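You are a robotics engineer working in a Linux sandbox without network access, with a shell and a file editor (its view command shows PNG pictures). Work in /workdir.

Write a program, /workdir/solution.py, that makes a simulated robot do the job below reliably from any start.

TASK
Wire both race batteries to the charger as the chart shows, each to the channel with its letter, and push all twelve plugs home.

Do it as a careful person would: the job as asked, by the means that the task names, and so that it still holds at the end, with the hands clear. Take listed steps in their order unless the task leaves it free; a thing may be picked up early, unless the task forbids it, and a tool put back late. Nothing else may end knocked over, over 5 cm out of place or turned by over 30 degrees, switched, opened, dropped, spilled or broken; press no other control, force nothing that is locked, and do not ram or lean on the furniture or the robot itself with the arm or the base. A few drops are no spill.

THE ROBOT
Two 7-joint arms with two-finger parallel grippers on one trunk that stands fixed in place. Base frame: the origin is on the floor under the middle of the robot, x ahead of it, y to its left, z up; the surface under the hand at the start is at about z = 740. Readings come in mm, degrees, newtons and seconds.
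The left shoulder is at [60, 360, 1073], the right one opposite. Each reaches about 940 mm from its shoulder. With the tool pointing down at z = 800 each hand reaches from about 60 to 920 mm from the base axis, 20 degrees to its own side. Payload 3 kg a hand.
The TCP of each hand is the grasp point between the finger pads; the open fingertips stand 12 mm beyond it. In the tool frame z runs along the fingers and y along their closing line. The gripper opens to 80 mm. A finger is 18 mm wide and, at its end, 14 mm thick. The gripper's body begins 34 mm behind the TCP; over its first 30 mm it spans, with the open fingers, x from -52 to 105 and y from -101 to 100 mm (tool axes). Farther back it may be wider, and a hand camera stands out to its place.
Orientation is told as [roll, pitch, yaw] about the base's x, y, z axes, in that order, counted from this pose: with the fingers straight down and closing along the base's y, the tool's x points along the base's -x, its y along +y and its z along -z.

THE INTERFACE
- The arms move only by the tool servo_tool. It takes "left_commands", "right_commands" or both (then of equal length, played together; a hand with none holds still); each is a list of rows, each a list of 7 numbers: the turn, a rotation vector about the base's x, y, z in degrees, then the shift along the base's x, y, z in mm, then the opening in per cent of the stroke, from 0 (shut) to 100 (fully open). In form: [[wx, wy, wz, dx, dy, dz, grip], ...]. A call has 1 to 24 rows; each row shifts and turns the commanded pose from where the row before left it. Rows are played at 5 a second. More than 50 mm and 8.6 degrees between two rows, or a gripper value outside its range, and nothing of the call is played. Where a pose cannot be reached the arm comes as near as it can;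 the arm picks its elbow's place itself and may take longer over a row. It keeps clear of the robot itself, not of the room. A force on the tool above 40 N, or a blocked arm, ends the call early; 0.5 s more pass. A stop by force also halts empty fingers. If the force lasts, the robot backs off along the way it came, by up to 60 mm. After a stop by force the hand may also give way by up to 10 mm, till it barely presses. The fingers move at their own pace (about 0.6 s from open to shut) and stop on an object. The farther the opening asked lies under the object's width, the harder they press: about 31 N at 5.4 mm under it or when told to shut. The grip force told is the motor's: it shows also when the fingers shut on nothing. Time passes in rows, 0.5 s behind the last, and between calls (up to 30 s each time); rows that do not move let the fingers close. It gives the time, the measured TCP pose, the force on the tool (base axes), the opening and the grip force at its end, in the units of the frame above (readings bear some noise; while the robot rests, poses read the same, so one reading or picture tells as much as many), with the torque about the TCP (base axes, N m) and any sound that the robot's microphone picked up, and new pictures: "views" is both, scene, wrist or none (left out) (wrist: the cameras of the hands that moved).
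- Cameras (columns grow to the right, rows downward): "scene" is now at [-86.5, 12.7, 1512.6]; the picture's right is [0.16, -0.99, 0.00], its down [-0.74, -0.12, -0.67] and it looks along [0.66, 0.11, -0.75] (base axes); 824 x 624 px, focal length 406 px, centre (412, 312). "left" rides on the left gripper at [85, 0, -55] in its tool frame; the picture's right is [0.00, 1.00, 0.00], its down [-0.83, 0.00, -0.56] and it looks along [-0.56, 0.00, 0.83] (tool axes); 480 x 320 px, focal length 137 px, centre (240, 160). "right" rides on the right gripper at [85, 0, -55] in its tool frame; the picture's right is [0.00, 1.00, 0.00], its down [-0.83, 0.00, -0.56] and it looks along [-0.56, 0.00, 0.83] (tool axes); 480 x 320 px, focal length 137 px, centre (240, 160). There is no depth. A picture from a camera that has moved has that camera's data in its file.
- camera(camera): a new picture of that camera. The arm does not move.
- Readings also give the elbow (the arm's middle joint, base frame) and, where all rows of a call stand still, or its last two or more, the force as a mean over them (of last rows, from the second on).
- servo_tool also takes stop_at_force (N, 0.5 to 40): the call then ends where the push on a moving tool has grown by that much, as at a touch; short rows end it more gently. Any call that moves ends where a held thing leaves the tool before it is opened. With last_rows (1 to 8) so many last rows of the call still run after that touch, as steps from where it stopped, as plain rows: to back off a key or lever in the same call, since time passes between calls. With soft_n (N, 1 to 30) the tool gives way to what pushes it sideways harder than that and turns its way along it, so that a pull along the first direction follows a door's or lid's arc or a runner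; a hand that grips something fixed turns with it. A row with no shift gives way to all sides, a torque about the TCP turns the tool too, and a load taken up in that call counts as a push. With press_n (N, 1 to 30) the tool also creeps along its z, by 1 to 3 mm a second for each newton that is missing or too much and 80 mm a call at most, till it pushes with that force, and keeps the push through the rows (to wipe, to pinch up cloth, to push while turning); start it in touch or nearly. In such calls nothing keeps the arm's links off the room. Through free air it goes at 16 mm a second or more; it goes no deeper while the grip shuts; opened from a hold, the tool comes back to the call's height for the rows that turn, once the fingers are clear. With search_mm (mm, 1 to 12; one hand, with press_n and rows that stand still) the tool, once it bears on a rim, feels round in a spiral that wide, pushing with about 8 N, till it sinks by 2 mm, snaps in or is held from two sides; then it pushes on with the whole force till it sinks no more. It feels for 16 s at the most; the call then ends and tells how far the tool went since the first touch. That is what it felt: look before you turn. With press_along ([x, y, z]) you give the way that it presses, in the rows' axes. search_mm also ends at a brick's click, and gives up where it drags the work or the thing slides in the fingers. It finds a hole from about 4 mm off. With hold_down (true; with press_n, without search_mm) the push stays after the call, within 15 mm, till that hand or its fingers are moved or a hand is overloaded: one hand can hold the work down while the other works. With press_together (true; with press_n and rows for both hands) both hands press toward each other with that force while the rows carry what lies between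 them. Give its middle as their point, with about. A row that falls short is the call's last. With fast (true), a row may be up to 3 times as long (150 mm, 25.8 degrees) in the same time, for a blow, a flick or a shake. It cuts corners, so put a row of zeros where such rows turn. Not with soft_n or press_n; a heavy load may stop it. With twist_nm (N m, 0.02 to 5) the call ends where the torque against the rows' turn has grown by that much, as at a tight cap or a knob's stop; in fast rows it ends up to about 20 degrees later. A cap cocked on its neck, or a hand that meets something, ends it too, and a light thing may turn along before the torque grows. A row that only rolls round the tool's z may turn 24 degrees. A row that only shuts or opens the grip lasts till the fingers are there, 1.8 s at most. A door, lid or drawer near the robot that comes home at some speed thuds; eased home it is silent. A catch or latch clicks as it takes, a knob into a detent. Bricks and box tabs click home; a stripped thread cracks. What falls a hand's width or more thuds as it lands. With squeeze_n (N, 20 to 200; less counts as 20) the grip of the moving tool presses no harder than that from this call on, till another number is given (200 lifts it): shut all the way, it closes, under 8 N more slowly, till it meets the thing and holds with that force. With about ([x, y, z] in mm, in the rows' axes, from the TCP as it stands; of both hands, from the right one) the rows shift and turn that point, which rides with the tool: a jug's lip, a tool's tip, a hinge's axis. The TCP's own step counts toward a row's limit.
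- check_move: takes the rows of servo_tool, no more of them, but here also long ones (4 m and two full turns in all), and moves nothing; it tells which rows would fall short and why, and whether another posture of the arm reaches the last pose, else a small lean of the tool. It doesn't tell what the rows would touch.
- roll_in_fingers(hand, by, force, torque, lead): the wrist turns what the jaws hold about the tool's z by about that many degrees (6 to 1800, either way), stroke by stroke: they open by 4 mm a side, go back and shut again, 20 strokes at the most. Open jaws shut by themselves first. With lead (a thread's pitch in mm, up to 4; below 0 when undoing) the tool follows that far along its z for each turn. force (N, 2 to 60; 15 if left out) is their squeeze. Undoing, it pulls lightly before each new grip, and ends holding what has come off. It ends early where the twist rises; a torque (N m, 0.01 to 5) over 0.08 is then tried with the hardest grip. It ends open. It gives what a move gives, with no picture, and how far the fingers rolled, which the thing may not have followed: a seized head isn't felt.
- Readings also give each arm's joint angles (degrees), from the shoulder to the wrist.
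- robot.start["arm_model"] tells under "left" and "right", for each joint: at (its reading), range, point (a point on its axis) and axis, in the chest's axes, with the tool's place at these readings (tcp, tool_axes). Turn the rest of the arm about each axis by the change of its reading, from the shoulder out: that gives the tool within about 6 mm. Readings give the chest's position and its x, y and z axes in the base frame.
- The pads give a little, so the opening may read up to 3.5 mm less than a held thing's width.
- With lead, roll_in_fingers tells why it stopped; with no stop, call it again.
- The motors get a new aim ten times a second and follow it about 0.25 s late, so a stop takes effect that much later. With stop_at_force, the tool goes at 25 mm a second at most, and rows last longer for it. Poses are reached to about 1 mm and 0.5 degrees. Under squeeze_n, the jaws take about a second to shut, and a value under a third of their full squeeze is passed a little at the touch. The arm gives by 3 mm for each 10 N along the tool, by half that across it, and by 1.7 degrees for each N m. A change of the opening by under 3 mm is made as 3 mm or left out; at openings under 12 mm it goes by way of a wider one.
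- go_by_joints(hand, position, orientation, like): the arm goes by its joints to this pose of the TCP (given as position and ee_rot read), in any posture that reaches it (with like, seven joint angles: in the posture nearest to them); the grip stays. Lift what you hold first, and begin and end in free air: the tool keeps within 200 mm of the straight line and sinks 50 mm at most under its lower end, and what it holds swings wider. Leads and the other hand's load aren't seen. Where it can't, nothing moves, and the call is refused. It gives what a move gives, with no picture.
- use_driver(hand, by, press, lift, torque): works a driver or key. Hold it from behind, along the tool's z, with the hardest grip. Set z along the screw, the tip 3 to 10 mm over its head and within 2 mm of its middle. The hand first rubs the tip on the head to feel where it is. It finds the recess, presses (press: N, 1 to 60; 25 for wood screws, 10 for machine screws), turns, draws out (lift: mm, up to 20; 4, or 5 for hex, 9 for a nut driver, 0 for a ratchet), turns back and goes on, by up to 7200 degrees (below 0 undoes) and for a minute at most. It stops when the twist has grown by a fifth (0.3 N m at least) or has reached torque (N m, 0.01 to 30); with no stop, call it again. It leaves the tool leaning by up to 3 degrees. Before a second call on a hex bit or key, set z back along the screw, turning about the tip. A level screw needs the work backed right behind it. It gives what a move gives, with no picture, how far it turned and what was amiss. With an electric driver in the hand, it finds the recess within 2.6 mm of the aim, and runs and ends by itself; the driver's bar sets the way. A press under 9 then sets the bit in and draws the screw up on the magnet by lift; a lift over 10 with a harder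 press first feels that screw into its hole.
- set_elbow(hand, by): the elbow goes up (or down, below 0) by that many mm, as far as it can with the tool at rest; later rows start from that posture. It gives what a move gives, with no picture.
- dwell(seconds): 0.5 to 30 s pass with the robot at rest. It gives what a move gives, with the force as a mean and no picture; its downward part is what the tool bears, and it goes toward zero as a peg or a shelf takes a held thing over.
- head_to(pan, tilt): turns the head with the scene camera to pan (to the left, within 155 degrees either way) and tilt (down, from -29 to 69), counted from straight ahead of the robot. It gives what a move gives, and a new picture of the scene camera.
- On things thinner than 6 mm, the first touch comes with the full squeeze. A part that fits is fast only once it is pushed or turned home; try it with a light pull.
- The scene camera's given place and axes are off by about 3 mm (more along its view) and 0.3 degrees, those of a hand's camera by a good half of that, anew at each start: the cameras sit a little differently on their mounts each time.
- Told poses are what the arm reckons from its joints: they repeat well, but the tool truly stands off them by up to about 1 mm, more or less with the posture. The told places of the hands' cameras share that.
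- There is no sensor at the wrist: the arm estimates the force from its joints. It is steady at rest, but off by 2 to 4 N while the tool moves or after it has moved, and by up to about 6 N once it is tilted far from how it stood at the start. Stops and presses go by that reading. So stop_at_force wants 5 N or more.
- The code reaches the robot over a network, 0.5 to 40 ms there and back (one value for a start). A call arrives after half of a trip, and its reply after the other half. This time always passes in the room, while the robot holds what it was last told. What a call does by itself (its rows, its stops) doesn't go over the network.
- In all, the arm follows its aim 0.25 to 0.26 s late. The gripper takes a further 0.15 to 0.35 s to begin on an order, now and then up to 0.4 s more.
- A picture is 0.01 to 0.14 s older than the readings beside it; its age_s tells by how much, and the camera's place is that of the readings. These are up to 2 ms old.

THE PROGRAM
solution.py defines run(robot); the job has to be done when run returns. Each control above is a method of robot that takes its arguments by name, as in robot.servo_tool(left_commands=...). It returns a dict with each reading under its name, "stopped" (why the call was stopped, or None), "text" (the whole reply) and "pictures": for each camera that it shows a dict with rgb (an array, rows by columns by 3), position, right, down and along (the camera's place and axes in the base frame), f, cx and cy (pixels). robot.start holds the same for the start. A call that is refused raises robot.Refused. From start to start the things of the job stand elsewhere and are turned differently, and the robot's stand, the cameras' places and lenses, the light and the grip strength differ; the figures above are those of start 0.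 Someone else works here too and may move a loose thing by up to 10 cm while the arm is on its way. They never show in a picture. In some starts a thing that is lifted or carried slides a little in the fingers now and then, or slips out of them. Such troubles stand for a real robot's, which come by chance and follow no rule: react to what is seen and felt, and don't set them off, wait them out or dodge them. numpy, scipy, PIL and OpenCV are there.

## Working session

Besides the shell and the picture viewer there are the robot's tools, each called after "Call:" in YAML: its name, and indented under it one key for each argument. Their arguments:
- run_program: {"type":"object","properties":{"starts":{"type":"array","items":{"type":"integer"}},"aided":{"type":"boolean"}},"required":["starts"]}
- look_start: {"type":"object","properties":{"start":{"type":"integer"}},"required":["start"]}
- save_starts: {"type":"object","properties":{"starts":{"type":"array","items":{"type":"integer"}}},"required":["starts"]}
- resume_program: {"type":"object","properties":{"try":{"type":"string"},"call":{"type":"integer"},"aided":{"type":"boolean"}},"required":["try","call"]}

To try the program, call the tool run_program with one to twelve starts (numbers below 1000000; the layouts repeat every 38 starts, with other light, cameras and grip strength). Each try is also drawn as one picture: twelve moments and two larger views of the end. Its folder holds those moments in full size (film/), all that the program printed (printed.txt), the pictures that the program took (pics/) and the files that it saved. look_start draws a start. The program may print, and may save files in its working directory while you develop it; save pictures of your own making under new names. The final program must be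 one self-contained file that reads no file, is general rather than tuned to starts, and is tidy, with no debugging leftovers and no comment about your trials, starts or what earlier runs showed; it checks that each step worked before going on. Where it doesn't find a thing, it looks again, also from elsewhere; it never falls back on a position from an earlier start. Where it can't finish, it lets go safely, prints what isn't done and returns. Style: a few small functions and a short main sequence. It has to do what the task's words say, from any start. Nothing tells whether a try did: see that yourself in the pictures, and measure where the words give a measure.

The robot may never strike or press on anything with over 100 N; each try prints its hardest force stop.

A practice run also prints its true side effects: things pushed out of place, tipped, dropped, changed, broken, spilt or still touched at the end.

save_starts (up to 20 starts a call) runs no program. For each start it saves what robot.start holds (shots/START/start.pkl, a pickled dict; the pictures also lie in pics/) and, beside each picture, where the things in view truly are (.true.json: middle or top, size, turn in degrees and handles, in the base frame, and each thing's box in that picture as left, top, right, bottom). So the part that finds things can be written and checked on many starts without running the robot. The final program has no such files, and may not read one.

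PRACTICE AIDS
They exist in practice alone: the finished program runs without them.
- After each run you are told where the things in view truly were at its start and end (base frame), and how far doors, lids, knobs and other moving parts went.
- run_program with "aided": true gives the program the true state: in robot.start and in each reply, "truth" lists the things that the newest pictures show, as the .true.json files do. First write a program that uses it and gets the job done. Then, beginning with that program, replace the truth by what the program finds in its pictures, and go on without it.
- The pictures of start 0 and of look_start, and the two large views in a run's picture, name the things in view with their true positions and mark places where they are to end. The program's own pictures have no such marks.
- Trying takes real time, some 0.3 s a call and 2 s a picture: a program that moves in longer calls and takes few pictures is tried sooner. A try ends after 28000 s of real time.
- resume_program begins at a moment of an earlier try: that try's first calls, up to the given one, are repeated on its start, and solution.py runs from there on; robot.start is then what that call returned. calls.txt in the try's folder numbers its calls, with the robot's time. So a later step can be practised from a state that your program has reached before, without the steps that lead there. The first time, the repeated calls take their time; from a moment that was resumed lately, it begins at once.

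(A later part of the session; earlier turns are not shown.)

```bash
cd /workdir; cat dev/p1_geo.py dev/p2_view.py
```

```text
"""Wire two race batteries to the duo charger and push all twelve plugs home.

Each hand wires the battery on its own side. The charger ends go in first, while the other
hand holds the charger down; then the loose ends are taken with a leaning hand and stood
upright in the battery. Lengths are in mm, angles in degrees and forces in newtons.
A tool pose is (x, y, z, yaw, pitch, roll); pitch turns the tool about the fingers' closing line.
"""
import itertools
from contextlib import contextmanager, suppress
from dataclasses import dataclass, replace

import cv2
import numpy as np
from scipy import ndimage
from scipy.optimize import least_squares, minimize
from scipy.spatial.transform import Rotation

UP = np.array([0.0, 0.0, 1.0])
COLOURS = ("red", "black", "white")

# The things of the job, each in its own frame.
TABLE_HEIGHT, BOARD_THICKNESS = 740.0, 9.0
SOCKET_HEIGHT = {"A": 25.0, "B": 25.0, "charger": 32.0}
BATTERY_SOCKETS = {"red": 32.0, "white": 0.0, "black": -32.0}
CHANNEL_SOCKETS = {"A": {"red": 92.0, "black": 60.0, "white": 28.0},
                   "B": {"red": -28.0, "black": -60.0, "white": -92.0}}
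BATTERY_BOX = ((-24, -52, -25), (24, 88, 0))
TRAY_BOX = ((-30, -58, -25), (30, 94, -17))
CHARGER_BOX = ((0, -113, -32), (105, 113, 25))
CHOCK_BOX = ((-8, -124, -32), (112, 124, -22))
PLUG_BODY, PLUG_HALF_HEIGHT, PLUG_TAIL = 24.0, 5.5, 33.0
NOSE = {"red": 14.0, "black": 14.0, "white": 8.0}
CABLE_REACH = 265.0


class Trouble(Exception):
    """A step did not work."""


class Crowded(Trouble):
    """A plug has to be moved to a clear place before it can be gripped well."""


class Lost(Trouble):
    """The board is no longer where it was measured."""


def named(key):
    """Words for a socket's key, which is (part, letter, colour)."""
    return f"{key[2]} plug of {'channel' if key[0] == 'charger' else 'battery'} {key[1]}"


# ---------------------------------------------------------------- geometry

def turn(yaw, pitch=0.0):
    """Rotation by pitch about y, then by yaw about z."""
    a, b = np.radians(yaw), np.radians(pitch)
    ca, sa, cb, sb = np.cos(a), np.sin(a), np.cos(b), np.sin(b)
    return np.array([[ca * cb, -sa, ca * sb], [sa * cb, ca, sa * sb], [-sb, 0.0, cb]])


def tool_axes(pose):
    return Rotation.from_euler("ZXY", pose[[3, 5, 4]], degrees=True).as_matrix() * [-1, 1, -1]


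def wrap(angle):
    return (angle + 180.0) % 360.0 - 180.0


def shifted(pose, by):
    return np.r_[pose[:3] + by, pose[3:]]


def raised(pose, height):
    return shifted(pose, UP * max(height - pose[2], 0))


def backed(pose, by):
    """A pose drawn back along the fingers."""
    return shifted(pose, -by * tool_axes(pose)[:, 2])


def corners(low, high):
    return np.array(list(itertools.product(*zip(low, high))), float)


@dataclass
class Frame:
    """A place with a heading and a pitch. A plug's has its origin at the shoulder, x to the tip."""
    at: np.ndarray
    yaw: float = 0.0
    pitch: float = 0.0

    @property
    def axes(self):
        return turn(self.yaw, self.pitch)

    def outward(self, points):
        return self.at + np.asarray(points, float) @ self.axes.T

    def inward(self, points):
        return (np.asarray(points, float) - self.at) @ self.axes


@dataclass
class Box:
    frame: Frame
    low: tuple
    high: tuple

    def distance(self, points):
        local = self.frame.inward(points)
        out = np.maximum(np.subtract(self.low, local), local - self.high)
        return np.linalg.norm(np.maximum(out, 0), axis=-1) + np.minimum(out.max(-1), 0)

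    def corners(self):
        return self.frame.outward(corners(self.low, self.high))


def swivelled(plug, yaw, pitch=0.0):
    """A plug turned by these angles about the middle of its body."""
    middle = Frame(plug.outward([-PLUG_BODY / 2, 0, 0]), plug.yaw + yaw, plug.pitch + pitch)
    return replace(middle, at=middle.outward([PLUG_BODY / 2, 0, 0]))


def plug_box(plug, colour):
    return Box(plug, (-PLUG_TAIL, -6, -6), (NOSE[colour], 6, 6))


class Bench:
    """Where the batteries and the charger are, and which plugs are home."""

    def __init__(self, parts, home):
        self.parts, self.home, self.lettering = dict(parts), home, None

    @property
    def mat(self):
        return self.parts["A"].at[2] - SOCKET_HEIGHT["A"]

    @property
    def safe(self):
        """A height at which a hand clears everything on the board."""
        return self.mat + 125.0

    @property
    def board(self):
        """The middle of the mat, reckoned from the two batteries."""
        a, b = self.parts["A"], self.parts["B"]
        middle = Frame((a.at + b.at) / 2, (a.yaw + b.yaw) / 2)
        return Frame(middle.outward([86, 18, -SOCKET_HEIGHT["A"]]), middle.yaw)

    def socket(self, part, letter, colour):
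        """The frame that a plug has when it is home in this socket."""
        frame = self.parts[part]
        if part == "charger":
            return Frame(frame.outward([0, CHANNEL_SOCKETS[letter][colour], 0]), frame.yaw)
        return Frame(frame.outward([0, BATTERY_SOCKETS[colour], 0]), frame.yaw + 90, 90.0)

    def sockets(self, part):
        return [(part, letter, colour) for letter in "AB" for colour in COLOURS if part in (letter, "charger")]

    def bodies(self):
        charger = self.parts["charger"]
        return ([Box(self.parts[letter], *box) for letter in "AB" for box in (BATTERY_BOX, TRAY_BOX)]
                + [Box(charger, *CHARGER_BOX), Box(charger, *CHOCK_BOX)])

    def seated(self, leads=True):
        """The plugs that are home and, with leads, the start of each one's lead."""
        sizes = [(PLUG_TAIL, 6)] + [(PLUG_TAIL + 28, 3)] * leads
        return [Box(self.socket(*key), (-length, -half, -half), (0, half, half)) for key in self.home for length, half in sizes]

    def chart(self):
        return Box(Frame(self.board.outward([178, 0, -BOARD_THICKNESS]), self.board.yaw, 22.0), (0, -280, 0), (150, 280, 330))

    def obstacles(self, leads=True):
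        table = Box(self.board, (-300, -600, -100), (400, 600, -BOARD_THICKNESS))
        board = Box(self.board, (-156, -400, -100), (156, 400, 0))
        return [table, board, self.chart()] + self.bodies() + self.seated(leads)


def surface(low, high, step=8.0):
    """Points on the faces of a box."""
    lines = [np.linspace(a, b, int(np.ceil((b - a) / step)) + 1) for a, b in zip(low, high)]
    grid = np.stack(np.meshgrid(*lines, indexing="ij"), -1).reshape(-1, 3)
    return grid[np.any((grid == low) | (grid == high), axis=1)]


HAND_BODY = np.vstack([
    surface((-22, -102, -70), (22, 102, -35), 11), surface((-32, -102, -102), (32, 102, -70), 16),
    surface((-52, -35, -102), (-22, 35, -44), 12), surface((-50, -50, -210), (50, 50, -102), 25),
    Frame(np.array([84.5, 0, -55]), 0, -34).outward(surface((-13, -22, -22), (13, 22, 0))),
    surface((40, -8, -105), (90, 8, -85), 16)])
FINGER = np.vstack([surface((-9, 0, -6), (9, 14, 12), 5), surface((-10, 2, -20), (10, 21, -10)),
                    surface((-10, 4, -35), (10, 27, -24))])


def finger_points(gap):
    finger = FINGER + [0, gap / 2, 0]
    return np.vstack([finger, finger * [1, -1, 1]])


def clearance(points, poses, boxes):
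    """The least distance between tool points, carried through these poses, and the boxes."""
    world = np.vstack([pose[:3] + points @ tool_axes(pose).T for pose in poses])
    return min((box.distance(world).min() for box in boxes), default=np.inf)


# ---------------------------------------------------------------- pictures

class View:
    """A picture and its camera. A hand's picture also knows the tool's pose and the finger gap."""

    def __init__(self, picture, hand=None):
        self.rgb = np.asarray(picture["rgb"], np.float32)
        self.f, self.centre = picture["f"], np.array([picture["cx"], picture["cy"]]) - 0.5
        self.told = (np.array(picture["position"], float),
                     np.stack([picture["right"], picture["down"], picture["along"]], 1))
        self.at, self.axes = self.told
        self.signs = None
        if hand is not None:
            self.tcp, self.tool, self.gap = hand.at, hand.axes, hand.gap
            self.correct(hand.mount)

    def correct(self, mount):
        """Allow for the camera's shift and turn on its mount, both in the camera's own axes."""
        at, axes = self.told
        self.at = at + axes @ mount[:3]
        self.axes = axes @ Rotation.from_rotvec(mount[3:], degrees=True).as_matrix()

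    def pixel(self, points):
        local = (points - self.at) @ self.axes
        return self.centre + self.f * local[..., :2] / np.maximum(local[..., 2:], 5.0)

    def sample(self, image, points):
        """The image's values where a grid of points appears; zero outside the picture."""
        pixel = np.clip(self.pixel(points), -9, 9999).astype(np.float32)
        return cv2.remap(image, pixel[..., 0], pixel[..., 1], cv2.INTER_LINEAR)

    def cover(self, *shapes):
        """The pixels that these convex shapes hide."""
        mask = np.zeros(self.rgb.shape[:2], np.uint8)
        for points in shapes:
            cv2.fillConvexPoly(mask, cv2.convexHull(np.rint(self.pixel(points)).astype(np.int32)), 1)
        return mask > 0

    def own_hand(self, margin=2.0):
        side = self.gap / 2
        finger = np.vstack([corners((-9 - margin, side - 1, -8), (9 + margin, side + 14 + margin, 12 + margin)),
                            corners((-11, side + 3, -36), (11, side + 28, -30))])
        shapes = (finger, finger * [1, -1, 1], corners((-25, -104, -50), (23, 104, -34)))
        return self.cover(*[self.tcp + shape @ self.tool.T for shape in shapes])


def plane(frame, xs, ys):
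    """A grid of points in a frame's x-y plane; rows run along x."""
    x, y = np.meshgrid(xs, ys, indexing="ij")
    return frame.outward(np.stack([x, y, 0 * x], -1))


def spot_batteries(view, mat):
    """Rough frames of both batteries from a wide view: the nearest blue and green bars."""
    grid = plane(Frame(UP * (mat + SOCKET_HEIGHT["A"])), np.arange(300, 1000, 3), np.arange(-700, 700, 3))
    r, g, b = np.moveaxis(np.log(view.sample(view.rgb, grid) + 8), -1, 0)
    found = {}
    for letter, mask in (("A", (b - r > 0.55) & (b - g > 0.2)), ("B", (g - r > 0.5) & (g - b > 0.3))):
        labels, count = ndimage.label(ndimage.binary_closing(mask, iterations=2))
        blobs = [grid[labels == k] for k in range(1, count + 1)]
        bars = [blob.mean(0) for blob in blobs if 250 < len(blob) < 1400 and np.ptp(blob[:, 1]) > 100]
        if not bars:
            return None
        found[letter] = min(bars, key=lambda point: point[0])
    across = found["A"] - found["B"]
    if not 130 < np.linalg.norm(across) < 260:
        return None
    yaw = (np.degrees(np.arctan2(across[1], across[0])) % 180.0) - 90.0
    return {letter: Frame(Frame(point, yaw).outward([10, -16, 0]), yaw) for letter, point in found.items()}


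PAINT = {"red": (160, 35, 30), "black": (20, 20, 22), "white": (178, 180, 177),
         "A": (33, 80, 142), "B": (32, 110, 52), "charger": (36, 41, 48)}


def socket_pattern(part, colour, step):
    """How a socket looks from straight in front; columns run along the slot."""
    line = (np.arange(4 * int(19 / step)) + 0.5) * step / 4
    along, across = np.meshgrid(line - line.mean(), line - line.mean())
    radius = np.hypot(along, across)
    image = np.full(radius.shape + (3,), PAINT[part], np.float32)
    image[radius < 8.0] = PAINT["white"]
    if colour == "white":
        image[(abs(along) < 5.2) & (abs(across) < 3.0)] = PAINT["black"]
    else:
        image[(radius < 7.6) & (radius > 3.1)] = PAINT[colour]
        image[radius < 2.5] = PAINT["black"]
    return cv2.GaussianBlur(cv2.resize(image, None, fx=0.25, fy=0.25, interpolation=cv2.INTER_AREA), (0, 0), 0.6 / step)


def socket_match(view, socket, part, colour, reach, step=0.5):
    """How well a socket's pattern fits at each point of its face within reach, and those points."""
    pattern = socket_pattern(part, colour, step)
    line = np.arange(len(pattern) + 2 * int(reach / step)) * step
    along, across = np.meshgrid(line - line.mean(), line - line.mean())
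    grid = socket.outward(np.stack([0 * along, along, across], -1))
    match = cv2.matchTemplate(view.sample(view.rgb, grid), pattern, cv2.TM_CCOEFF_NORMED)
    return match, ndimage.uniform_filter(grid, (2, 2, 1))[len(pattern) // 2:, len(pattern) // 2:]


def sight_socket(view, socket, part, colour, reach):
    """The pixel of a socket's middle, or None where it is not plainly seen."""
    sight = socket.at - view.at
    if sight @ socket.axes[:, 0] < 0.33 * np.linalg.norm(sight) or np.linalg.norm(sight) > 270:
        return None
    match, grid = socket_match(view, socket, part, colour, reach)
    row, column = np.unravel_index(match.argmax(), match.shape)
    if match.max() < 0.72 or min(row, column) == 0 or max(row, column) == len(match) - 1:
        return None
    point = grid[row, column].copy()
    for (before, best, after), way in ((match[row - 1:row + 2, column], grid[1, 0] - grid[0, 0]),
                                       (match[row, column - 1:column + 2], grid[0, 1] - grid[0, 0])):
        point += way * 0.5 * (before - after) / min(before - 2 * best + after, -1e-6)
    return view.pixel(point)


def battery_top(view, battery, margin=0):
    """The lettering on a battery as seen from straight above, at two pixels to the mm."""
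    grid = plane(battery, *[np.arange(low - margin, high + margin, 0.5) for low, high in np.transpose(BATTERY_BOX)[:2]])
    shade = np.log(view.sample(view.rgb, grid)[..., 0] + 20)
    return np.clip(cv2.GaussianBlur(shade, (0, 0), 1.5) - cv2.GaussianBlur(shade, (0, 0), 10), -0.4, 0.4)


def follow_lettering(bench, letter, view, reach=30):
    """Shift all parts by as much as this battery's lettering has moved. Returns whether that was found."""
    match = cv2.matchTemplate(battery_top(view, bench.parts[letter], reach), bench.lettering, cv2.TM_CCOEFF_NORMED)
    if match.max() < 0.3:
        return False
    shift = bench.parts[letter].axes[:, :2] @ (np.divide(np.unravel_index(match.argmax(), match.shape), 2) - reach)
    bench.parts = {part: replace(frame, at=frame.at + shift) for part, frame in bench.parts.items()}
    note("   lettering %.2f" % match.max(), shift[:2])  #dbg
    return True


def marks(bench, part):
    """The empty sockets of a part that stand out from their ground."""
    return [key for key in bench.sockets(part) if key not in bench.home and (part, key[2]) != ("charger", "black")]


def search_part(bench, part, view, reach):
    """Move a part's frame to where its red and white sockets fit best, within reach of where it was."""
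    start = bench.parts[part]
    redness = np.log(view.rgb[..., 0] + 8) - np.log(view.rgb[..., 1] + 8)
    maps = {"red": np.clip(redness / 0.6, 0, 1), "black": np.clip(1 - view.rgb.max(-1) / 80, 0, 1),
            "white": np.clip(view.rgb.min(-1) / 110, 0, 1)}
    ring = [(np.cos(a), np.sin(a)) for a in np.arange(8) * np.pi / 4]
    line = np.arange(-reach, reach + 1, 1.5)
    shifts = plane(Frame(np.zeros(3)), line, line)
    best = (-np.inf, start)
    for yaw in start.yaw + np.arange(-6, 7, 2.0):
        bench.parts[part] = Frame(start.at, yaw)
        score = 0
        for key in marks(bench, part):
            socket = bench.socket(*key)
            for (radius, weight), (c, s) in itertools.product(((6.0, 1.0), (10.5, -1.0)), ring):
                score = score + weight * view.sample(maps[key[2]], socket.outward([0, radius * c, radius * s]) + shifts)
        if np.max(score) > best[0]:
            best = (np.max(score), Frame(start.at + shifts.reshape(-1, 3)[np.argmax(score)], yaw))
    bench.parts[part] = best[1]


def fit_parts(bench, groups, views, mount=None, reach=6.0):
    """Move each group of parts as one piece to fit its sockets in these views.

    Given a mount, fit it and the mat's height too. Returns how many sightings of each group agree with the fit.
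    """
    sightings = [(view, key, sight_socket(view, bench.socket(*key), part, key[2], reach))
                 for view in views for part in bench.parts for key in marks(bench, part)]
    sightings = [sighting for sighting in sightings if sighting[2] is not None]
    before = dict(bench.parts)
    spread = np.array([12.0, 8.0, 1.5] * len(groups) + ([] if mount is None else [2, 2, 2.5, 0.25, 0.25, 0.25, 4]))
    start = np.zeros(len(spread))
    if mount is not None:
        start[-7:-1] = mount

    def misfit(values):
        rise = 0.0 if mount is None else values[-1]
        for group, (x, y, yaw) in zip(groups, values[:3 * len(groups)].reshape(-1, 3)):
            middle = np.mean([before[part].at for part in group], axis=0)
            moved = Frame(middle + [x, y, rise], yaw)
            bench.parts.update({part: Frame(moved.outward(before[part].at - middle), before[part].yaw + yaw) for part in group})
        if mount is not None:
            mount[:] = values[-7:-1]
            for view in views:
                view.correct(mount)
        errors = [(view.pixel(bench.socket(*key).at) - pixel) / 0.4 for view, key, pixel in sightings]
        return np.concatenate(errors + [values / spread])

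    errors = misfit(least_squares(misfit, start, loss="soft_l1").x)[:2 * len(sightings)].reshape(-1, 2)
    agree = [key[0] for (_, key, _), error in zip(sightings, errors) if np.linalg.norm(error) < 4]
    DEBUG.append(("fit", [(key[0][0] + key[1] + key[2][0], (0.4 * error).round(1).tolist()) for (_, key, _), error in zip(sightings, errors)]))  #dbg
    return [sum(part in group for part in agree) for group in groups]
```

```bash
cd /workdir; cat dev/p3_plug.py dev/p4_hand.py dev/p5_plan.py
```

```text
# ---------------------------------------------------------------- finding plugs

def on_board(view, bench, low, high):
    """The pixels whose rays meet the mat's plane between these bounds."""
    rows, columns = np.indices(view.rgb.shape[:2])
    rays = np.dstack([columns - view.centre[0], rows - view.centre[1], np.full(rows.shape, view.f)]) @ view.axes.T
    points = bench.board.inward(view.at + rays * (view.at[2] - bench.mat) / np.maximum(-rays[..., 2:], 1e-3))
    return np.all((points[..., :2] > low) & (points[..., :2] < high), axis=-1)


def colour_signs(view, bench):
    """For each plug colour and for gold, an image from -1 (not that colour) to 1; 0 where it can't be told."""
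    if view.signs is None:
        log = np.log(view.rgb + 6)
        hand = view.own_hand()
        bodies = view.cover(*[box.corners() for box in bench.bodies() + bench.seated()])
        mat = on_board(view, bench, (-140, -380), (140, 380)) & ~(hand | bodies)
        log -= np.median(log[mat if mat.sum() > 500 else ~hand], axis=0)
        soft = cv2.GaussianBlur(log, (0, 0), 1.0)
        plain = ((np.ptp(soft, axis=-1) < 0.09) & (abs(soft.mean(-1)) < 0.5) & ~(hand | bodies)).astype(np.float32)
        light = cv2.GaussianBlur(plain * log.mean(-1), (0, 0), 12) / (cv2.GaussianBlur(plain, (0, 0), 12) + 0.01)
        r, g, b = np.moveaxis(log, -1, 0) - light
        tint = soft[..., 0] - soft[..., 1]
        signs = {"red": (r - g - 0.5) / 0.3,
                 "black": np.min([(9 * np.clip(tint, -0.025, 0.08) - g - 0.58) / 0.25, (-0.1 - g) / 0.12, (0.35 - r + g) / 0.1], 0),
                 "white": np.minimum((r - 0.6 * b - 0.09) / 0.09, (0.42 - np.maximum(r - b, r - g)) / 0.1),
                 "gold": np.minimum(r - b - 0.28, g - b - 0.17) / 0.15}
        view.signs = {name: np.where(hand | bodies, 0, np.clip(sign, -1, 1)).astype(np.float32)
                      for name, sign in signs.items()}
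    return view.signs


def plug_shapes(colour):
    """The convex pieces of a plug: body, tail, a stub of cable and nose."""
    ring = np.array([(0, np.cos(a), np.sin(a)) for a in np.arange(6) * np.pi / 3])
    body = corners((-PLUG_BODY, -6, -PLUG_HALF_HEIGHT), (0, 6, PLUG_HALF_HEIGHT))
    tail = np.vstack([3.8 * ring - [PLUG_BODY, 0, 0], 2.4 * ring - [PLUG_TAIL, 0, 0]])
    cable = np.vstack([1.6 * ring - [PLUG_TAIL, 0, 0], 1.6 * ring - [PLUG_TAIL + 15, 0, 0]])
    if colour == "white":
        return body, tail, cable, corners((0, -4.6, -2.7), (NOSE[colour], 4.6, 2.7))
    return body, tail, cable, np.vstack([2 * ring, 2 * ring + [NOSE[colour] - 0.5, 0, 0]])


def coverage(outline, pixels):
    """How much of each pixel lies inside the convex hull of some image points."""
    hull = cv2.convexHull(outline.astype(np.float32))[:, 0].astype(float)
    edges = np.roll(hull, -1, 0) - hull
    normals = edges[:, ::-1] * [-1, 1] / (np.linalg.norm(edges, axis=1, keepdims=True) + 1e-9)
    depth = (pixels @ normals.T - (hull * normals).sum(1)).min(1)
    return np.clip(0.5 + depth / 1.5, 0, 1)


def plug_scorer(view, bench, colour, near):
    """A function that tells which share of a plug's outline in this view is filled with the right colours.

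    A patch of the colour that is much wider than a plug scores less.
    """
    signs, shapes = colour_signs(view, bench), plug_shapes(colour)
    region = view.cover(near.outward(corners((-56, -17, -9), (24, 17, 15))))
    pixels = np.argwhere(region)[:, ::-1].astype(float)
    own, gold = signs[colour][region], signs["gold"][region]
    full = cv2.contourArea(cv2.convexHull(view.pixel(near.outward(shapes[0])).astype(np.float32))) * 1.25 + 1
    beside = near.outward(np.linspace([(-24, y, 0) for y in (-36, -14, 14, 36)], [(0, y, 0) for y in (-36, -14, 14, 36)], 12))
    spill = np.maximum(view.sample(signs[colour], beside), 0).mean(0).reshape(2, 2).min(1).max()

    def score(plug):
        body, tail, cable, nose = (coverage(view.pixel(plug.outward(points)), pixels) for points in shapes)
        rest = np.maximum(np.maximum(body, tail), 0.7 * cable)
        if colour == "white":
            return np.maximum(rest, nose) @ own / full - spill
        return (rest @ own + 2.5 * np.maximum(nose - rest, 0) @ gold) / full - spill
    return score


def fit_plug(views, bench, colour, guess):
    """The frame near a guess in which a plug fits these views best, and its score in each of them."""
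    scorers = [plug_scorer(view, bench, colour, guess) for view in views]
    stiff = 0.002 if len(views) > 1 else 0.05

    def plug_at(v):
        return swivelled(replace(guess, at=guess.at + v[:3]), 3 * v[3], 3 * v[4])

    def cost(v):
        return stiff * (np.hypot(v[2], 0.5) + np.hypot(v[4], 0.5)) - np.mean([score(plug_at(v)) for score in scorers])

    simplex = np.vstack([np.zeros(5), 2.0 * np.eye(5)])
    best = minimize(cost, np.zeros(5), method="Nelder-Mead",
                    options={"initial_simplex": simplex, "xatol": 0.1, "fatol": 1e-3, "maxfev": 300})
    plug = plug_at(best.x)
    return plug, [score(plug) for score in scorers]


def plug_guesses(view, bench, colour, centre, reach, height):
    """Frames where a plug of this colour may lie, the likeliest first."""
    line = np.arange(-reach, reach + 1, 1.5)
    grid = plane(Frame(np.r_[centre[:2], height]), line, line)
    signs = colour_signs(view, bench)
    own, gold = ((view.sample(signs[name], grid) + 1) * (view.sample(abs(signs[name]) + 1, grid) > 1) / 2
                 for name in (colour, "gold"))
    offsets = plane(Frame(np.zeros(3)), *[np.arange(-33, 34, 1.5)] * 2)
    yaws, scores = np.arange(0, 360, 10.0), []
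    for yaw in yaws:
        x, y, _ = np.moveaxis(offsets @ turn(yaw), -1, 0)
        zones = ((abs(x) < 11) & (abs(y) < 5.5), (abs(x) < 12) & (abs(abs(y) - 13) < 2.5), (abs(x + 21) < 8) & (abs(y) < 2),
                 (abs(x + 25) < 5) & (abs(abs(y) - 6.5) < 1.5), (abs(x - 27) < 4) & (abs(y) < 4), (abs(x - 19) < 6) & (abs(y) < 2))
        body, flanks, tail, neck, ahead, pin = (zone.astype(np.float32) / zone.sum() for zone in zones)
        score = cv2.filter2D(own, -1, body - 0.5 * flanks + 0.15 * (tail - neck - ahead))
        scores.append(score if colour == "white" else score + cv2.filter2D(gold, -1, 0.25 * pin))
    best, which = np.max(scores, 0), np.argmax(scores, 0)
    x, y, _ = np.moveaxis(bench.board.inward(grid), -1, 0)
    peaks = np.argwhere((best == ndimage.maximum_filter(best, 11)) & (best > 0.5) & (x > -165) & (x < 148) & (abs(y) < 430))
    peaks = sorted(map(tuple, peaks), key=lambda peak: -best[peak])[:6]
    return [Frame(grid[peak], yaws[which[peak]]) for peak in peaks]


def find_plugs(view, bench, colour, centre, reach):
    """The loose plugs of one colour that a view shows within reach of a point, each with its score."""
    found = []
    for middle in plug_guesses(view, bench, colour, centre, reach, bench.mat + PLUG_HALF_HEIGHT):
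        shoulder = PLUG_BODY / 2 - (NOSE[colour] / 3 if colour == "white" else 0)
        guesses = [Frame(Frame(middle.at, yaw).outward([shoulder, 0, 0]), yaw) for yaw in (middle.yaw, middle.yaw + 180)]
        fits = [fit_plug([view], bench, colour, guess) for guess in guesses
                if plug_scorer(view, bench, colour, guess)(guess) > -0.1]
        if fits:
            plug, (score,) = max(fits, key=lambda fit: fit[1])
            DEBUG.append(("plug", colour, plug.outward([-9.5 if colour != "white" else -12.5, 0, 0]).round(1), round(wrap(plug.yaw)), np.round([f[1][0] for f in fits], 2).tolist()))  #dbg
            if score > 0.42 and abs(bench.board.inward(plug.at)[0]) < 162 and all(np.linalg.norm(plug.at - other.at) > 9 for _, other in found):
                found.append((score, plug))
    return found


# ---------------------------------------------------------------- moving a hand

class Hand:
    """One arm: its last readings, the pose that it was last told, and its moves."""

    def __init__(self, robot, side):
        self.robot, self.side = robot, side
        self.sign = 1 if side == "left" else -1
        self.mount = np.zeros(6)
        self.clicked = False
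        self.posture = list(robot.start[f"{side}_joint angles"])
        self.read(robot.start)
        self.grip, self.aim = 100.0, np.zeros(6)
        self.resync()

    def read(self, reply):
        self.at = np.array(reply[f"{self.side}_position"], float)
        self.axes = Rotation.from_euler("xyz", reply[f"{self.side}_ee_rot"], degrees=True).as_matrix() * [-1, 1, -1]
        self.gap = reply[f"{self.side}_finger_gap"]
        self.force = np.array(reply[f"{self.side}_wrist_force"], float)
        self.clicked |= "snap" in str(reply.get("heard"))
        self.halted = bool(reply["stopped"]) or f"{self.side} hand out of reach" in reply["text"]
        if f"{self.side} hand out of reach" in reply["text"]: note("   out of reach", self.side, reply["clock"], self.at)  #dbg
        self.clock = reply["clock"]  #dbg
        if reply.get("heard") not in (None, "snap") or (reply.get("stopped") and "as much as was asked" not in reply["stopped"]): note("  !", self.side, reply["clock"], "heard", reply.get("heard"), str(reply.get("stopped"))[11:85], self.at, self.force)  #dbg

    def resync(self):
        """Take the measured pose as the one that the next rows start from."""
        yaw, roll, pitch = Rotation.from_matrix(self.axes * [-1, 1, -1]).as_euler("ZXY", degrees=True)
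        self.aim = np.r_[self.at, self.aim[3] + wrap(yaw - self.aim[3]), pitch, roll]

    def wound(self, pose):
        """The same pose, with its yaw counted within the wrist's range."""
        middle = -60.0 * self.sign
        return np.r_[pose[:3], middle + wrap(pose[3] - middle), pose[4:]]

    def steps(self, path, pace, swing=7.0):
        poses = []
        for start, end in zip([self.aim, *path], path):
            change = end - start
            count = int(np.ceil(max(np.linalg.norm(change[:3]) / pace, np.linalg.norm(change[3:]) / swing, 0.1)))
            poses += [start + change * k / count for k in range(1, count + 1)]
        return poses

    def commands(self, poses):
        rows, at, axes = [], self.aim[:3], tool_axes(self.aim)
        for pose in poses:
            turned = Rotation.from_matrix(tool_axes(pose) @ axes.T).as_rotvec(degrees=True)
            rows.append(np.r_[turned, pose[:3] - at, self.grip].tolist())
            at, axes = pose[:3], tool_axes(pose)
        return {f"{self.side}_commands": rows}

    def reaches(self, *path):
        reply = self.robot.check_move(**self.commands(self.steps(path, 400.0, 70.0)[:24]))
        if "every row is in reach" not in reply["text"]: note("   unreachable", reply["text"][:110])  #dbg
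        return "every row is in reach" in reply["text"]

    def play(self, poses, **options):
        """Go through these poses, one to a row. Returns whether nothing stopped the hand."""
        for first in range(0, len(poses), 24):
            part = poses[first:first + 24]
            reply = self.robot.servo_tool(**self.commands(part), **options)
            self.read(reply)
            self.aim = part[-1]
            off = np.degrees(Rotation.from_matrix(self.axes @ tool_axes(self.aim).T).magnitude())
            if self.halted or np.linalg.norm(self.at - self.aim[:3]) > 14 or off > 5:
                if not reply["stopped"]: note("   short", self.aim, self.at, round(off, 1))  #dbg
                self.resync()
                return False
        return True

    def move(self, *path, pace=40.0):
        if not self.play(self.steps(path, pace, swing=min(7.0, 0.45 * pace))):
            raise Trouble(f"the {self.side} hand was stopped on its way")

    def settle(self, pose):
        """Go to a pose and take out what the arm misses it by."""
        self.move(pose, pace=20.0)
        if np.linalg.norm(pose[:3] - self.at) > 0.4:
            self.move(shifted(self.aim, pose[:3] - self.at))

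    def feel(self, shift, force, pace=3.0):
        """Shift the tool slowly till it meets this force. Returns whether it went the whole way."""
        return self.play(self.steps([shifted(self.aim, shift)], pace), stop_at_force=force)

    def lean(self, *shifts, helper=None):
        """Shift the aim against what stops the tool. A helper keeps its own push only if it gets rows too."""
        poses = [shifted(self.aim, shift) for shift in shifts]
        reply = self.robot.servo_tool(**self.commands(poses), **(helper.commands([helper.aim] * len(poses)) if helper else {}))
        self.aim = poses[-1]
        for hand in filter(None, (self, helper)):
            hand.read(reply)
            if hand.halted:
                hand.resync()
        return not self.halted

    def relax(self):
        self.lean(self.at - self.aim[:3])

    def waggle(self, direction, helper):
        """Circle a little about a direction of pushing, to work a thing past the rim of its hole."""
        across = np.linalg.svd([direction])[2][1:]
        self.lean(*[0.7 * turn(angle)[:2, 0] @ across for angle in range(0, 720, 60)], np.zeros(3), helper=helper)

    def jaws(self, gap):
        self.grip = gap / 0.8
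        self.play([self.aim])

    def look(self):
        self.play([self.aim])
        return View(self.robot.camera(camera=self.side)["pictures"][self.side], self)

    def rise(self, height):
        """Go up to a height in free air. Where a lead catches the hand, slip out of it sideways."""
        for heading in (90, 180, -90, 0):
            if self.aim[2] > height - 1 or self.feel(UP * (height - self.aim[2]), 9.0, pace=5.0):
                return self.resync()
            note("   caught", self.clock, self.at, self.force)  #dbg
            self.feel(-12 * UP, 9.0, pace=5.0)
            self.feel(45 * turn(heading * self.sign)[:, 0], 9.0, pace=5.0)
        raise Trouble(f"the {self.side} hand is caught")

    def travel(self, pose, height, pace=40.0):
        """Go to a pose by way of a safe height."""
        self.move(*self.route(self.aim, pose, height), pace=pace)

    def can_travel(self, pose, height, *onward):
        return self.reaches(*self.route(self.aim, pose, height), *onward)

    def unwind(self, pose):
        """Go to an upright pose by the joints, in a posture like the first."""
        self.read(self.robot.go_by_joints(hand=self.side, position=pose[:3].tolist(), orientation=[0.0, 0.0, float(pose[3])], like=self.posture))
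        self.aim = pose
        self.resync()

    @staticmethod
    def route(start, end, height):
        return [raised(start, height), raised(end, height), end]


# ---------------------------------------------------------------- choosing grasps

RELEASE_GAP = 19.0
RAISED = 14.0  # a plug whose axis is higher above the mat than this lies on something


@dataclass(frozen=True)
class Grasp:
    """How the fingers take a plug.

    They lean toward its tip, and with flip the camera is at the tip's end. Where room is short,
    they are rolled about the plug's axis, skewed about the upright or set farther back.
    """
    lean: float
    flip: bool = False
    roll: float = 0.0
    skew: float = 0.0
    back: float = 0.0

    @property
    def gap(self):
        return (24.0 if abs(self.back) < 10 else 16.0) + abs(self.skew) / 4

    def pose(self, plug):
        plug = swivelled(plug, self.skew)
        sin, cos, tilt = np.sin(np.radians(self.lean)), np.cos(np.radians(self.lean)), np.tan(np.radians(self.roll))
        height = 12 * cos + 9 * abs(sin) + (self.gap / 2 + 14) * abs(tilt) + 1.0 - PLUG_HALF_HEIGHT
        at = plug.outward([-3.5 - self.back - 12 * max(sin, 0) - 9 * cos, -height * tilt, height])
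        if self.flip:
            return np.r_[at, plug.yaw + 180, self.lean - plug.pitch, -self.roll]
        return np.r_[at, plug.yaw, plug.pitch - self.lean, self.roll]

    def pick(self, hand, plug):
        return hand.wound(self.pose(plug))

    def put(self, hand, goal):
        """The pose that gives the gripped plug, which the fingers have squared, this frame."""
        pose = replace(self, skew=0).pose(goal)
        return pose if goal.pitch > 45 else hand.wound(pose)


@dataclass
class Plan:
    """A grasp and the frame that it brings the plug to: home in its socket or, as a detour, on a better place of the mat."""
    grasp: Grasp
    goal: Frame
    detour: bool = False


CHARGER_GRASPS = [Grasp(0), Grasp(7), Grasp(12), Grasp(20)]
BATTERY_GRASPS = [Grasp(20), Grasp(25), Grasp(15), Grasp(30, back=3)]
DETOUR_GRASPS = [Grasp(*choice) for choice in itertools.product((0, 15, 30, -15), (False, True), (0, -8, 8), (0, -15, 15, -30, 30))
                 if not (choice[2] and abs(choice[3]) > 15)]


def room(poses, gap, obstacles, clutter=()):
    """How much room the hand has to spare in these poses; below zero it is too tight."""
    if clearance(finger_points(gap), poses, [*obstacles, *clutter]) < 0.3:
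        return -1.0
    return min(clearance(HAND_BODY, poses, obstacles) - 3.0, clearance(HAND_BODY, poses, clutter) + 3.0, 6.0)


def room_to_pick(hand, bench, grasp, plug, clutter):
    pick = grasp.pick(hand, plug)
    return room([pick], grasp.gap, bench.obstacles(), clutter) if -203 < hand.sign * pick[3] < 100 else -1.0


def seat_frame(hand, bench, key, side):
    """The frame of a held plug that is home. At a battery, the hand lies this many degrees from straight ahead of it."""
    socket = bench.socket(*key)
    return socket if key[0] == "charger" else Frame(socket.at, socket.yaw - 90 + hand.sign * side, 87.0)


def can_seat(hand, bench, grasp, goal):
    """Whether the hand has room to bring a plug home to this frame and to let it go there, and reach to push on.

    At the charger, it may bend the leads of the battery's plugs aside.
    """
    near = shifted(grasp.put(hand, goal), -3.0 * goal.axes[:, 0])
    start = np.r_[bench.board.outward([-20, 200 * hand.sign, 0])[:2], bench.safe, 0, 0, 0]
    return (room([near, backed(near, 12)], RELEASE_GAP, bench.obstacles(leads=goal.pitch > 45)) >= 0
            and hand.reaches(start, *hand.route(start, near, bench.safe), shifted(near, 20 * goal.axes[:, 0])))


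def choose_seat(hand, bench, key):
    """A frame for a plug that is home, and the grasps that can put it there. A round pin may go in from several sides."""
    for side in [90] if key[0] == "charger" or key[2] == "white" else [90, 75, *range(105, 181, 15)]:
        goal = seat_frame(hand, bench, key, side)
        grasps = [grasp for grasp in (CHARGER_GRASPS if key[0] == "charger" else BATTERY_GRASPS) if can_seat(hand, bench, grasp, goal)]
        if grasps:
            return goal, grasps
    raise Trouble("the hand has no room at the socket")


def free_places(hand, bench, key, plug, clutter):
    """Clear places on the mat that a plug could be brought to, the nearest first.

    A lead that hangs from the charger curves round the battery's end, and turns its loose plug away from there.
    """
    board, solids = bench.board, bench.bodies() + clutter
    bend = board.outward([-100, hand.sign * (105 + 0.55 * abs(CHANNEL_SOCKETS[key[1]][key[2]])), 0])
    tether, line = bench.socket("charger", *key[1:]).at, np.linspace([-50, 0, 0], [20, 0, 0], 8)
    spots = [board.outward([x, hand.sign * y, PLUG_HALF_HEIGHT]) for x in range(-100, 131, 10) for y in range(170, 301, 10)]
    for spot in sorted(spots, key=lambda spot: np.linalg.norm(spot - plug.at)):
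        place = Frame(spot, plug.yaw if key[0] == "charger" else np.degrees(np.arctan2(*(spot - bend)[1::-1])))
        if (np.linalg.norm(spot - plug.at) > 20 and (key[0] == "charger" or np.linalg.norm(spot - tether) < CABLE_REACH)
                and min(box.distance(place.outward(line)).min() for box in solids) > 12):
            yield place


def direct_grasps(hand, bench, seating, plug, clutter):
    """Grasps that can take a plug straight to its socket, the squarest and roomiest first."""
    grasps = [replace(grasp, skew=skew) for grasp in seating for skew in (0, -5, 5, -10, 10, -15, 15, -20, 20)]
    rated = [(abs(grasp.skew) / 10 + 3 * grasp.flip + grasp.back / 3 - min(spare, 4) / 2, grasp) for grasp in grasps
             if (spare := room_to_pick(hand, bench, grasp, plug, clutter)) >= 1]
    return [grasp for _, grasp in sorted(rated, key=lambda pair: pair[0])[:12]]


def detour_grasps(hand, bench, plug, clutter):
    """Grasps that will do to move a plug, the best first: by its body or, where that is hemmed in, by its lead or its nose."""
    for back in (0, 24, -22, 45):
        grasps = [replace(grasp, back=back) for grasp in DETOUR_GRASPS]
        rated = [(abs(grasp.roll) / 4 + grasp.skew ** 2 / 100 + abs(grasp.lean - 5) / 20 + 3 * grasp.flip - min(spare, 3), grasp)
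                 for grasp in grasps if (spare := room_to_pick(hand, bench, grasp, plug, clutter)) >= 0]
        for _, grasp in sorted(rated, key=lambda pair: pair[0])[:16]:
            if hand.can_travel(grasp.pick(hand, plug), bench.safe):
                yield grasp


def detours(hand, bench, key, seating, plug, clutter):
    """Ways to bring a plug to a place from which it can be taken to its socket, even if it turns a little there.

    Where the wrist cannot turn it all the way, it is turned part of the way.
    """
    def handy(place):
        return all(any(room_to_pick(hand, bench, grasp, swivelled(place, turned + skew), clutter) >= 3
                       for skew in (0, -10, 10) for grasp in seating) for turned in (-6, 6))

    grasps = list(itertools.islice(detour_grasps(hand, bench, plug, clutter), 3))
    places = list(itertools.islice(filter(handy, free_places(hand, bench, key, plug, clutter)), 2 if grasps else 0))
    for share, place, grasp in itertools.product((1, 0.5, 0), places, grasps):
        place = swivelled(place, (1 - share) * wrap(plug.yaw - place.yaw))
        if room_to_pick(hand, bench, replace(grasp, skew=0), place, clutter) >= 0:
            yield Plan(grasp, place, detour=True)


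def choose_plan(hand, bench, key, plug, clutter, direct):
    """The first plan whose poses the arm can reach."""
    goal, seating = choose_seat(hand, bench, key)
    straight = direct_grasps(hand, bench, seating, plug, clutter) if direct and plug.at[2] < bench.mat + RAISED else []
    for plan in itertools.chain([Plan(grasp, goal) for grasp in straight], detours(hand, bench, key, seating, plug, clutter)):
        pick = plan.grasp.pick(hand, plug)
        if hand.can_travel(pick, bench.safe, *hand.route(pick, plan.grasp.put(hand, plan.goal), bench.safe)):
            return plan
    raise Trouble("the plug lies where it cannot be gripped")
```

```bash
cd /workdir; cat dev/dbg.py dev/t14.py dev/t13.py dev/build.py dev/mk.py dev/e12.py dev/sum.py dev/log.sh dev/t15.py; ls runs | tail -15
```

```text
# ---------------------------------------------------------------- development aids
import pickle
from PIL import Image
np.set_printoptions(suppress=True, precision=1, linewidth=250)
DEBUG, OPT, COUNT, STATE = [], {}, [0], {}
def note(*a): print(*a, flush=True)
def show(view, loose, hand):
    s = 2; im = cv2.resize(view.rgb.astype('u1'), None, fx=s, fy=s, interpolation=cv2.INTER_CUBIC)
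    truth = [t for t in STATE.get('truth') or [] if t['name'].endswith('plug')]
    out = []
    for colour, found in loose.items():
        for score, p in found:
            for pts in plug_shapes(colour):
                h = cv2.convexHull((((view.pixel(p.outward(pts)) + .5) * s - .5) * 16).astype(np.int32)); cv2.polylines(im, [h], True, (0, 255, 255), 1, cv2.LINE_AA, 4)
            c = p.outward([-9.5 if colour != 'white' else -12.5, 0, 0]); rel = STATE['bench'].board.inward(c)
            txt = '%s %.2f (%.0f %.0f %.0f) h%.0f p%.0f' % (colour[0], score, *rel, wrap(p.yaw), p.pitch)
            T = [t for t in truth if colour in t['name']]
            if T:
                t = min(T, key=lambda t: np.linalg.norm(c - t['centre'])); e = c - t['centre']
                txt += ' e(%.0f %.0f %.0f)' % tuple(e)
            out.append(txt)
    COUNT[0] += 1; note('  see#%d' % COUNT[0], hand.clock, ' | '.join(out))
    Image.fromarray(im).save('see%03d.jpg' % COUNT[0], quality=85)
    v = View.__new__(View); v.__dict__.update(view.__dict__); v.rgb = view.rgb.astype('u1'); v.signs = None
    b = STATE['bench']
    pickle.dump(dict(view=v.__dict__, parts={k: (f.at, f.yaw) for k, f in b.parts.items()}, home=set(b.home), sign=hand.sign, truth=truth, all=STATE.get('truth')), open('see%03d.pkl' % COUNT[0], 'wb'))
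    DEBUG.clear()
class Spy:
    def __init__(s, robot): s.r = robot; s.start = robot.start; s.Refused = robot.Refused
    def __getattr__(s, name):
        def call(**k):
            r = getattr(s.r, name)(**k)
            if name == 'camera': STATE['truth'] = r.get('truth')
            return r
        return call
def spy(hand, key, seat):
    """picture from the hand and truth of the held plug against its socket"""
    key = STATE['key'] = key or STATE['key']
    view = View(hand.robot.camera(camera=hand.side)["pictures"][hand.side], hand); show(view, {}, hand)
    T = [t for t in STATE.get('truth') or [] if t['name'] == key[2] + ' plug']
    if T:
        want = STATE['bench'].socket(*key).outward([-9.5 if key[2] != 'white' else -12.5, 0, 0]) + hand.at - seat[:3]
        t = min(T, key=lambda t: np.linalg.norm(want - t['centre']))
        note('   held: truth-want', (t['centre'] - want).round(0), 'tilt', t.get('tilt'), 'yaw', t.get('yaw'))
_run = run
def run(robot):
    key = tuple(robot.start['left_position']) + tuple(robot.start['right_position'])
    for k, o in OPTIONS:
        if k is None or np.abs(np.subtract(k, key)).max() < 0.6: OPT.update(o)
    note('options', OPT)
    _run(Spy(robot))
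    print(' ' * 1500)
def restore(robot, pkl, side):
    """hand, bench from a saved view"""
    d = pickle.load(open('/workdir/runs/' + pkl, 'rb')); robot.start = robot.dwell(seconds=0.5)
    bench = STATE['bench'] = Bench({k: Frame(*v) for k, v in d['parts'].items()}, set(d['home']))
    h = Hand(robot, side); h.aim = h.wound(h.aim); at, axes = d['view']['told']
    h.mount[:] = np.r_[(d['view']['at'] - at) @ axes, Rotation.from_matrix(axes.T @ d['view']['axes']).as_rotvec(degrees=True)]
    return h, bench
def truth(robot, side, name):
    return [(t['centre'], t['yaw'], t['tilt']) for t in robot.camera(camera=side)['truth'] if t['name'] == name]
import sys; sys.path.insert(0,'/workdir/dev')
__name__='x'
exec(open('/workdir/dev/t13.py').read())
def prof(view,plug,drops):
    grid=plug.outward([[(-PLUG_BODY,y,-PLUG_HALF_HEIGHT-d) for y in (-8.5,-4.0,0,4.0,8.5)] for d in drops])
    return np.log(view.sample(view.rgb,grid)+12)
h=next(h for h in H if h['run'].endswith('039_start18') and h['n']==47); v,p=load(h)
print((np.exp(prof(v,p,np.arange(-6,9,1.5)))-12).reshape(10,-1).astype(int))
def m3(view,plug):
    c=prof(view,plug,np.arange(2,5.6,0.5)); mid=c[:,[2]]
    inner=np.linalg.norm(c[:,[1,3]]-mid,axis=-1); outer=np.linalg.norm(c[:,[0,4]]-mid,axis=-1)
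    own=np.median(prof(view,plug,np.arange(-4,-1,0.5))[:,1:4].reshape(-1,3),0)
    i2=np.linalg.norm(c[:,1:4]-own,axis=-1); o2=np.linalg.norm(c[:,[0,4]]-own,axis=-1)
    return np.median(i2.max(1))/np.median(o2.mean(1)), np.median(inner.max(1))/np.median(outer.mean(1))
R=[]
for h in H:
    v,p=load(h); t=h['tilt']-(90 if h['key'][0]=='charger' else 0)
    R.append((*m3(v,p),'%s#%d %s L%d+%d %s t%d '%(h['run'][-11:].replace('_start','.'),h['n'],h['key'][0][0]+h['key'][2][0],h['lean'],h['pitch'],h['e'].astype(int),t)))
for k in (0,1):
    R.sort(key=lambda r:r[k])
    for r in R[:11]: print('%.2f %.2f %s'%r)
    print()
import sys; sys.path.insert(0,'/workdir/dev')
exec(open('/workdir/dev/t2.py').read().split("def show")[0])
from held import helds
import re
H=helds(['035_start21','03[7-9]_*','041_*'])
def load(h):
    d=pickle.load(open(h['run']+'/see%03d.pkl'%h['n'],'rb')); v=View.__new__(View); v.__dict__.update(d['view']); v.rgb=v.rgb.astype('f4')
    pose=Grasp(h['lean']+h['pitch'],back=h['back']).pose(Frame(np.zeros(3))); ax=tool_axes(pose); at=pose[:3]+ax@h['miss']
    R=v.tool@ax.T
    class P:
        def outward(s,p): return v.tcp+(np.asarray(p,float)-at)@R.T
    return v,P()
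def sag(view,plug):
    drops=np.arange(-3,12,0.5)
    grid=plug.outward([[(-PLUG_BODY,y,-PLUG_HALF_HEIGHT-d) for y in (-8.3,-4.4,0,4.4,8.3)] for d in drops])
    c=np.log(view.sample(view.rgb,grid)+12)
    own=np.median(c[:3,1:4].reshape(-1,3),0)
    inner,outer=c[:,[1,3]],c[:,[0,4]]
    like=(np.linalg.norm(inner-own,axis=-1)<0.5*np.linalg.norm(outer-own,axis=-1)).all(1)
    return like,drops
def sag2(view,plug):
    drops=np.arange(0,12,0.5)
    grid=plug.outward([[(-PLUG_BODY,y,-PLUG_HALF_HEIGHT-d) for y in (-8.5,-4.3,0,4.3,8.5)] for d in drops])
    c=np.log(view.sample(view.rgb,grid)+12)
    ratio=np.linalg.norm(c[:,[1,3]]-c[:,[2]],axis=-1).max(1)/(np.linalg.norm(c[:,[0,4]]-c[:,[2]],axis=-1).min(1)+0.03)
    return ratio<0.45,drops
if __name__=='__main__':
  R=[]
  for h in H:
    v,p=load(h); a,d=sag(v,p); b,e=sag2(v,p)
    t=h['tilt']-(90 if h['key'][0]=='charger' else 0)
    R.append((a[10:18].mean(),'%s#%d %s L%d+%d %s t%d '%(h['run'][-11:].replace('_start','.'),h['n'],h['key'][0][0]+h['key'][2][0],h['lean'],h['pitch'],h['e'].astype(int),t),''.join('#' if x else '.' for x in a),''.join('#' if x else '.' for x in b)))
  R.sort(reverse=True); print(len(R),np.bincount((np.array([r[0] for r in R])*8).astype(int)))
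  for r in R[:16]: print('%.2f %-44s %s %s'%r)
"""python3 dev/build.py [final] ; options per start from dev/opts.py"""
import sys,glob,pickle,re
src=''.join(open(f).read() for f in sorted(glob.glob('/workdir/dev/p[1-9]_*.py')))
if sys.argv[1:]==['final']:
    src=''.join(l for l in src.splitlines(True) if '#dbg' not in l)
else:
    ns={}; exec(open('/workdir/dev/opts.py').read(),ns); O=[]
    for k,o in ns['OPTS'].items():
        if k is None: O.append((None,o)); continue
        s=pickle.load(open(f'/workdir/shots/{k%38}/start.pkl','rb')); O.append((tuple(s['left_position'])+tuple(s['right_position']),o))
    src+=open('/workdir/dev/dbg.py').read()+'OPTIONS = %r\n'%O
compile(src,'solution.py','exec'); open('/workdir/solution.py','w').write(src); print(len(src.splitlines()),'lines')
"""python3 dev/mk.py exp.py : library + an experiment's run()"""
import sys,glob
src=''.join(open(f).read() for f in sorted(glob.glob('/workdir/dev/p[1-9]_*.py')))+open('/workdir/dev/dbg.py').read()+'OPTIONS=[]\n'+open(sys.argv[1]).read()+'\n_r=run\ndef run(robot):\n    _r(robot)\n'
compile(src,'solution.py','exec'); open('/workdir/solution.py','w').write(src)
def twisted(pose, centre, turning):
    rotation = Rotation.from_rotvec(turning, degrees=True)
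    yaw, roll, pitch = Rotation.from_matrix(rotation.as_matrix() @ tool_axes(pose) * [-1, 1, -1]).as_euler("ZXY", degrees=True)
    return np.r_[centre + rotation.apply(pose[:3] - centre), pose[3] + wrap(yaw - pose[3]), pitch, roll]
def run(robot):
    h, bench = restore(robot, '037_start22/see017.pkl', 'left'); h.grip = 0; h.aim[3] = 90; h.resync()
    key = ('A', 'A', 'white'); sock = bench.socket(*key); axis = sock.axes[:, 0]
    seat = shifted(h.aim, 16 * axis)
    p = Push(h, None, axis, 8, seat)
    def T(msg):
        t = min(truth(robot, 'left', 'white plug'), key=lambda t: np.linalg.norm(t[0] - sock.at))
        print(msg, 'depth %.1f force %.0f' % (p.depth, p.force), h.clicked, t, sock.at, round(sock.yaw, 1))
    p.press(9); h.waggle(axis, None); p.press(9); T('easy')
    p.press(23); T('hard')
    if not h.clicked:
        base = h.aim
        for a in (-3, -6, 0, 3, 6, 0):
            h.play([twisted(base, sock.at, a * UP)]); print('  twist', a, round(p.depth, 1), (h.force - p.rest).round(1), h.clicked)
            if h.clicked: break
        p.press(23); T('twisted')
"""one line per try: plans, troubles, stops"""
import sys,re,glob
for run in sorted(sum((glob.glob('runs/'+g) for g in sys.argv[1:]),[])):
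    out=[]
    for l in open(f'{run}/printed.txt'):
        m=re.search(r"plan \('(\w+)', '(.)', '(\w+)'\).* (True|False)$",l.strip())
        if m: out.append(' '+m.group(1)[0]+m.group(3)[0]+('~' if m.group(4)=='True' else ''))
        elif re.search(r'pushed \S+ True',l): out.append('+')
        elif re.search(r'pushed \S+ False',l): out.append('-')
        elif l.lstrip().startswith('peck'): out.append('.')
        elif l.lstrip().startswith('waggle'): out.append('w')
        elif 'regrip' in l: out.append('R')
        elif 'caught' in l and l.startswith(' '): out.append('C')
        elif 'heard' in l and 'heard None' not in l and 'snap' not in l: out.append('[%s]'%l.split('heard')[1][:12])
        elif re.match(r'\w+ plug of|side ',l): out.append('{%s}'%' '.join(l.split(':')[-1].split()[-3:]))
        elif 'held thing left' in l: out.append('SLIP')
        elif 'passed its limit' in l: out.append('F40')
        elif 'levelled' in l: out.append('L')
        elif l.startswith('all tw') or 'Error' in l or l.startswith('not '): out.append(' '+l.strip())
    s=''.join(out).replace('+R','+'); s=re.sub(r'((?: \w+~?)?\{[^}]*\})\1+',lambda m:m.group(1)+'x%d'%(len(m.group(0))//len(m.group(1))),s)
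    print(run[5:]+':'+s)
#!/bin/bash
# compact log of a run: dev/log.sh NAME [width] [extra pattern to drop]
sed -e 's/np.float64//g; s/, 0.0, 0, 0.0)/)/g; s/False/F/g; s/True/T/g; s/array(//g; s/  */ /g; s/heard None //; s/row [0-9]* (\(left\|right\) hand): //; s/it sank and bears again.*; th[e]* /sank /; s/\.\([] ]\)/\1/g; s/\[ /[/g; s/ p-\?0 / /g; s/truth-want //' runs/$1/printed.txt | grep -v '^ *$' | grep -v '^ see#[0-9]* [0-9.]* *$' | grep -v "^ step\|^options\|^survey\|^ hold\|sank${3:+\|$3}" | uniq | cut -c1-${2:-170}
exec(open('/workdir/dev/t2.py').read().split("def show")[0])
h.reaches=lambda *p:True; h.aim=np.zeros(6); h.sign=-1
b.home|={(p,l,c) for l in 'AB' for p in (l,'charger') for c in COLOURS if (l,c)!=('B','black')}
plug=lying(9,-54,-3); obs=b.obstacles()
names=['table','board','chart','batA','trayA','batB','trayB','charger','chock']+[k[0][0]+k[1]+k[2][0]+s for k in b.home for s in ('','~')]
for g in [Grasp(0,back=45),Grasp(0,back=24),Grasp(0,True,back=45),Grasp(-15,back=45),Grasp(15,back=24),Grasp(0)]:
    p=g.pick(h,plug); print(tuple(g.__dict__.values()),b.board.inward(p[:3]).round(),'fingers',[(n,round(c,1)) for n,o in zip(names,obs) if (c:=clearance(finger_points(g.gap),[p],[o]))<0.3],'body',[(n,round(c,1)) for n,o in zip(names,obs) if (c:=clearance(HAND_BODY,[p],[o]))<3])
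print([tuple(g.__dict__.values()) for g in itertools.islice(detour_grasps(h,b,plug,[]),4)])
039_start35
039_start37
040_start0
041_start100
041_start101
041_start105
041_start107
041_start108
041_start109
041_start110
041_start111
041_start113
041_start93
041_start94
041_start95
```

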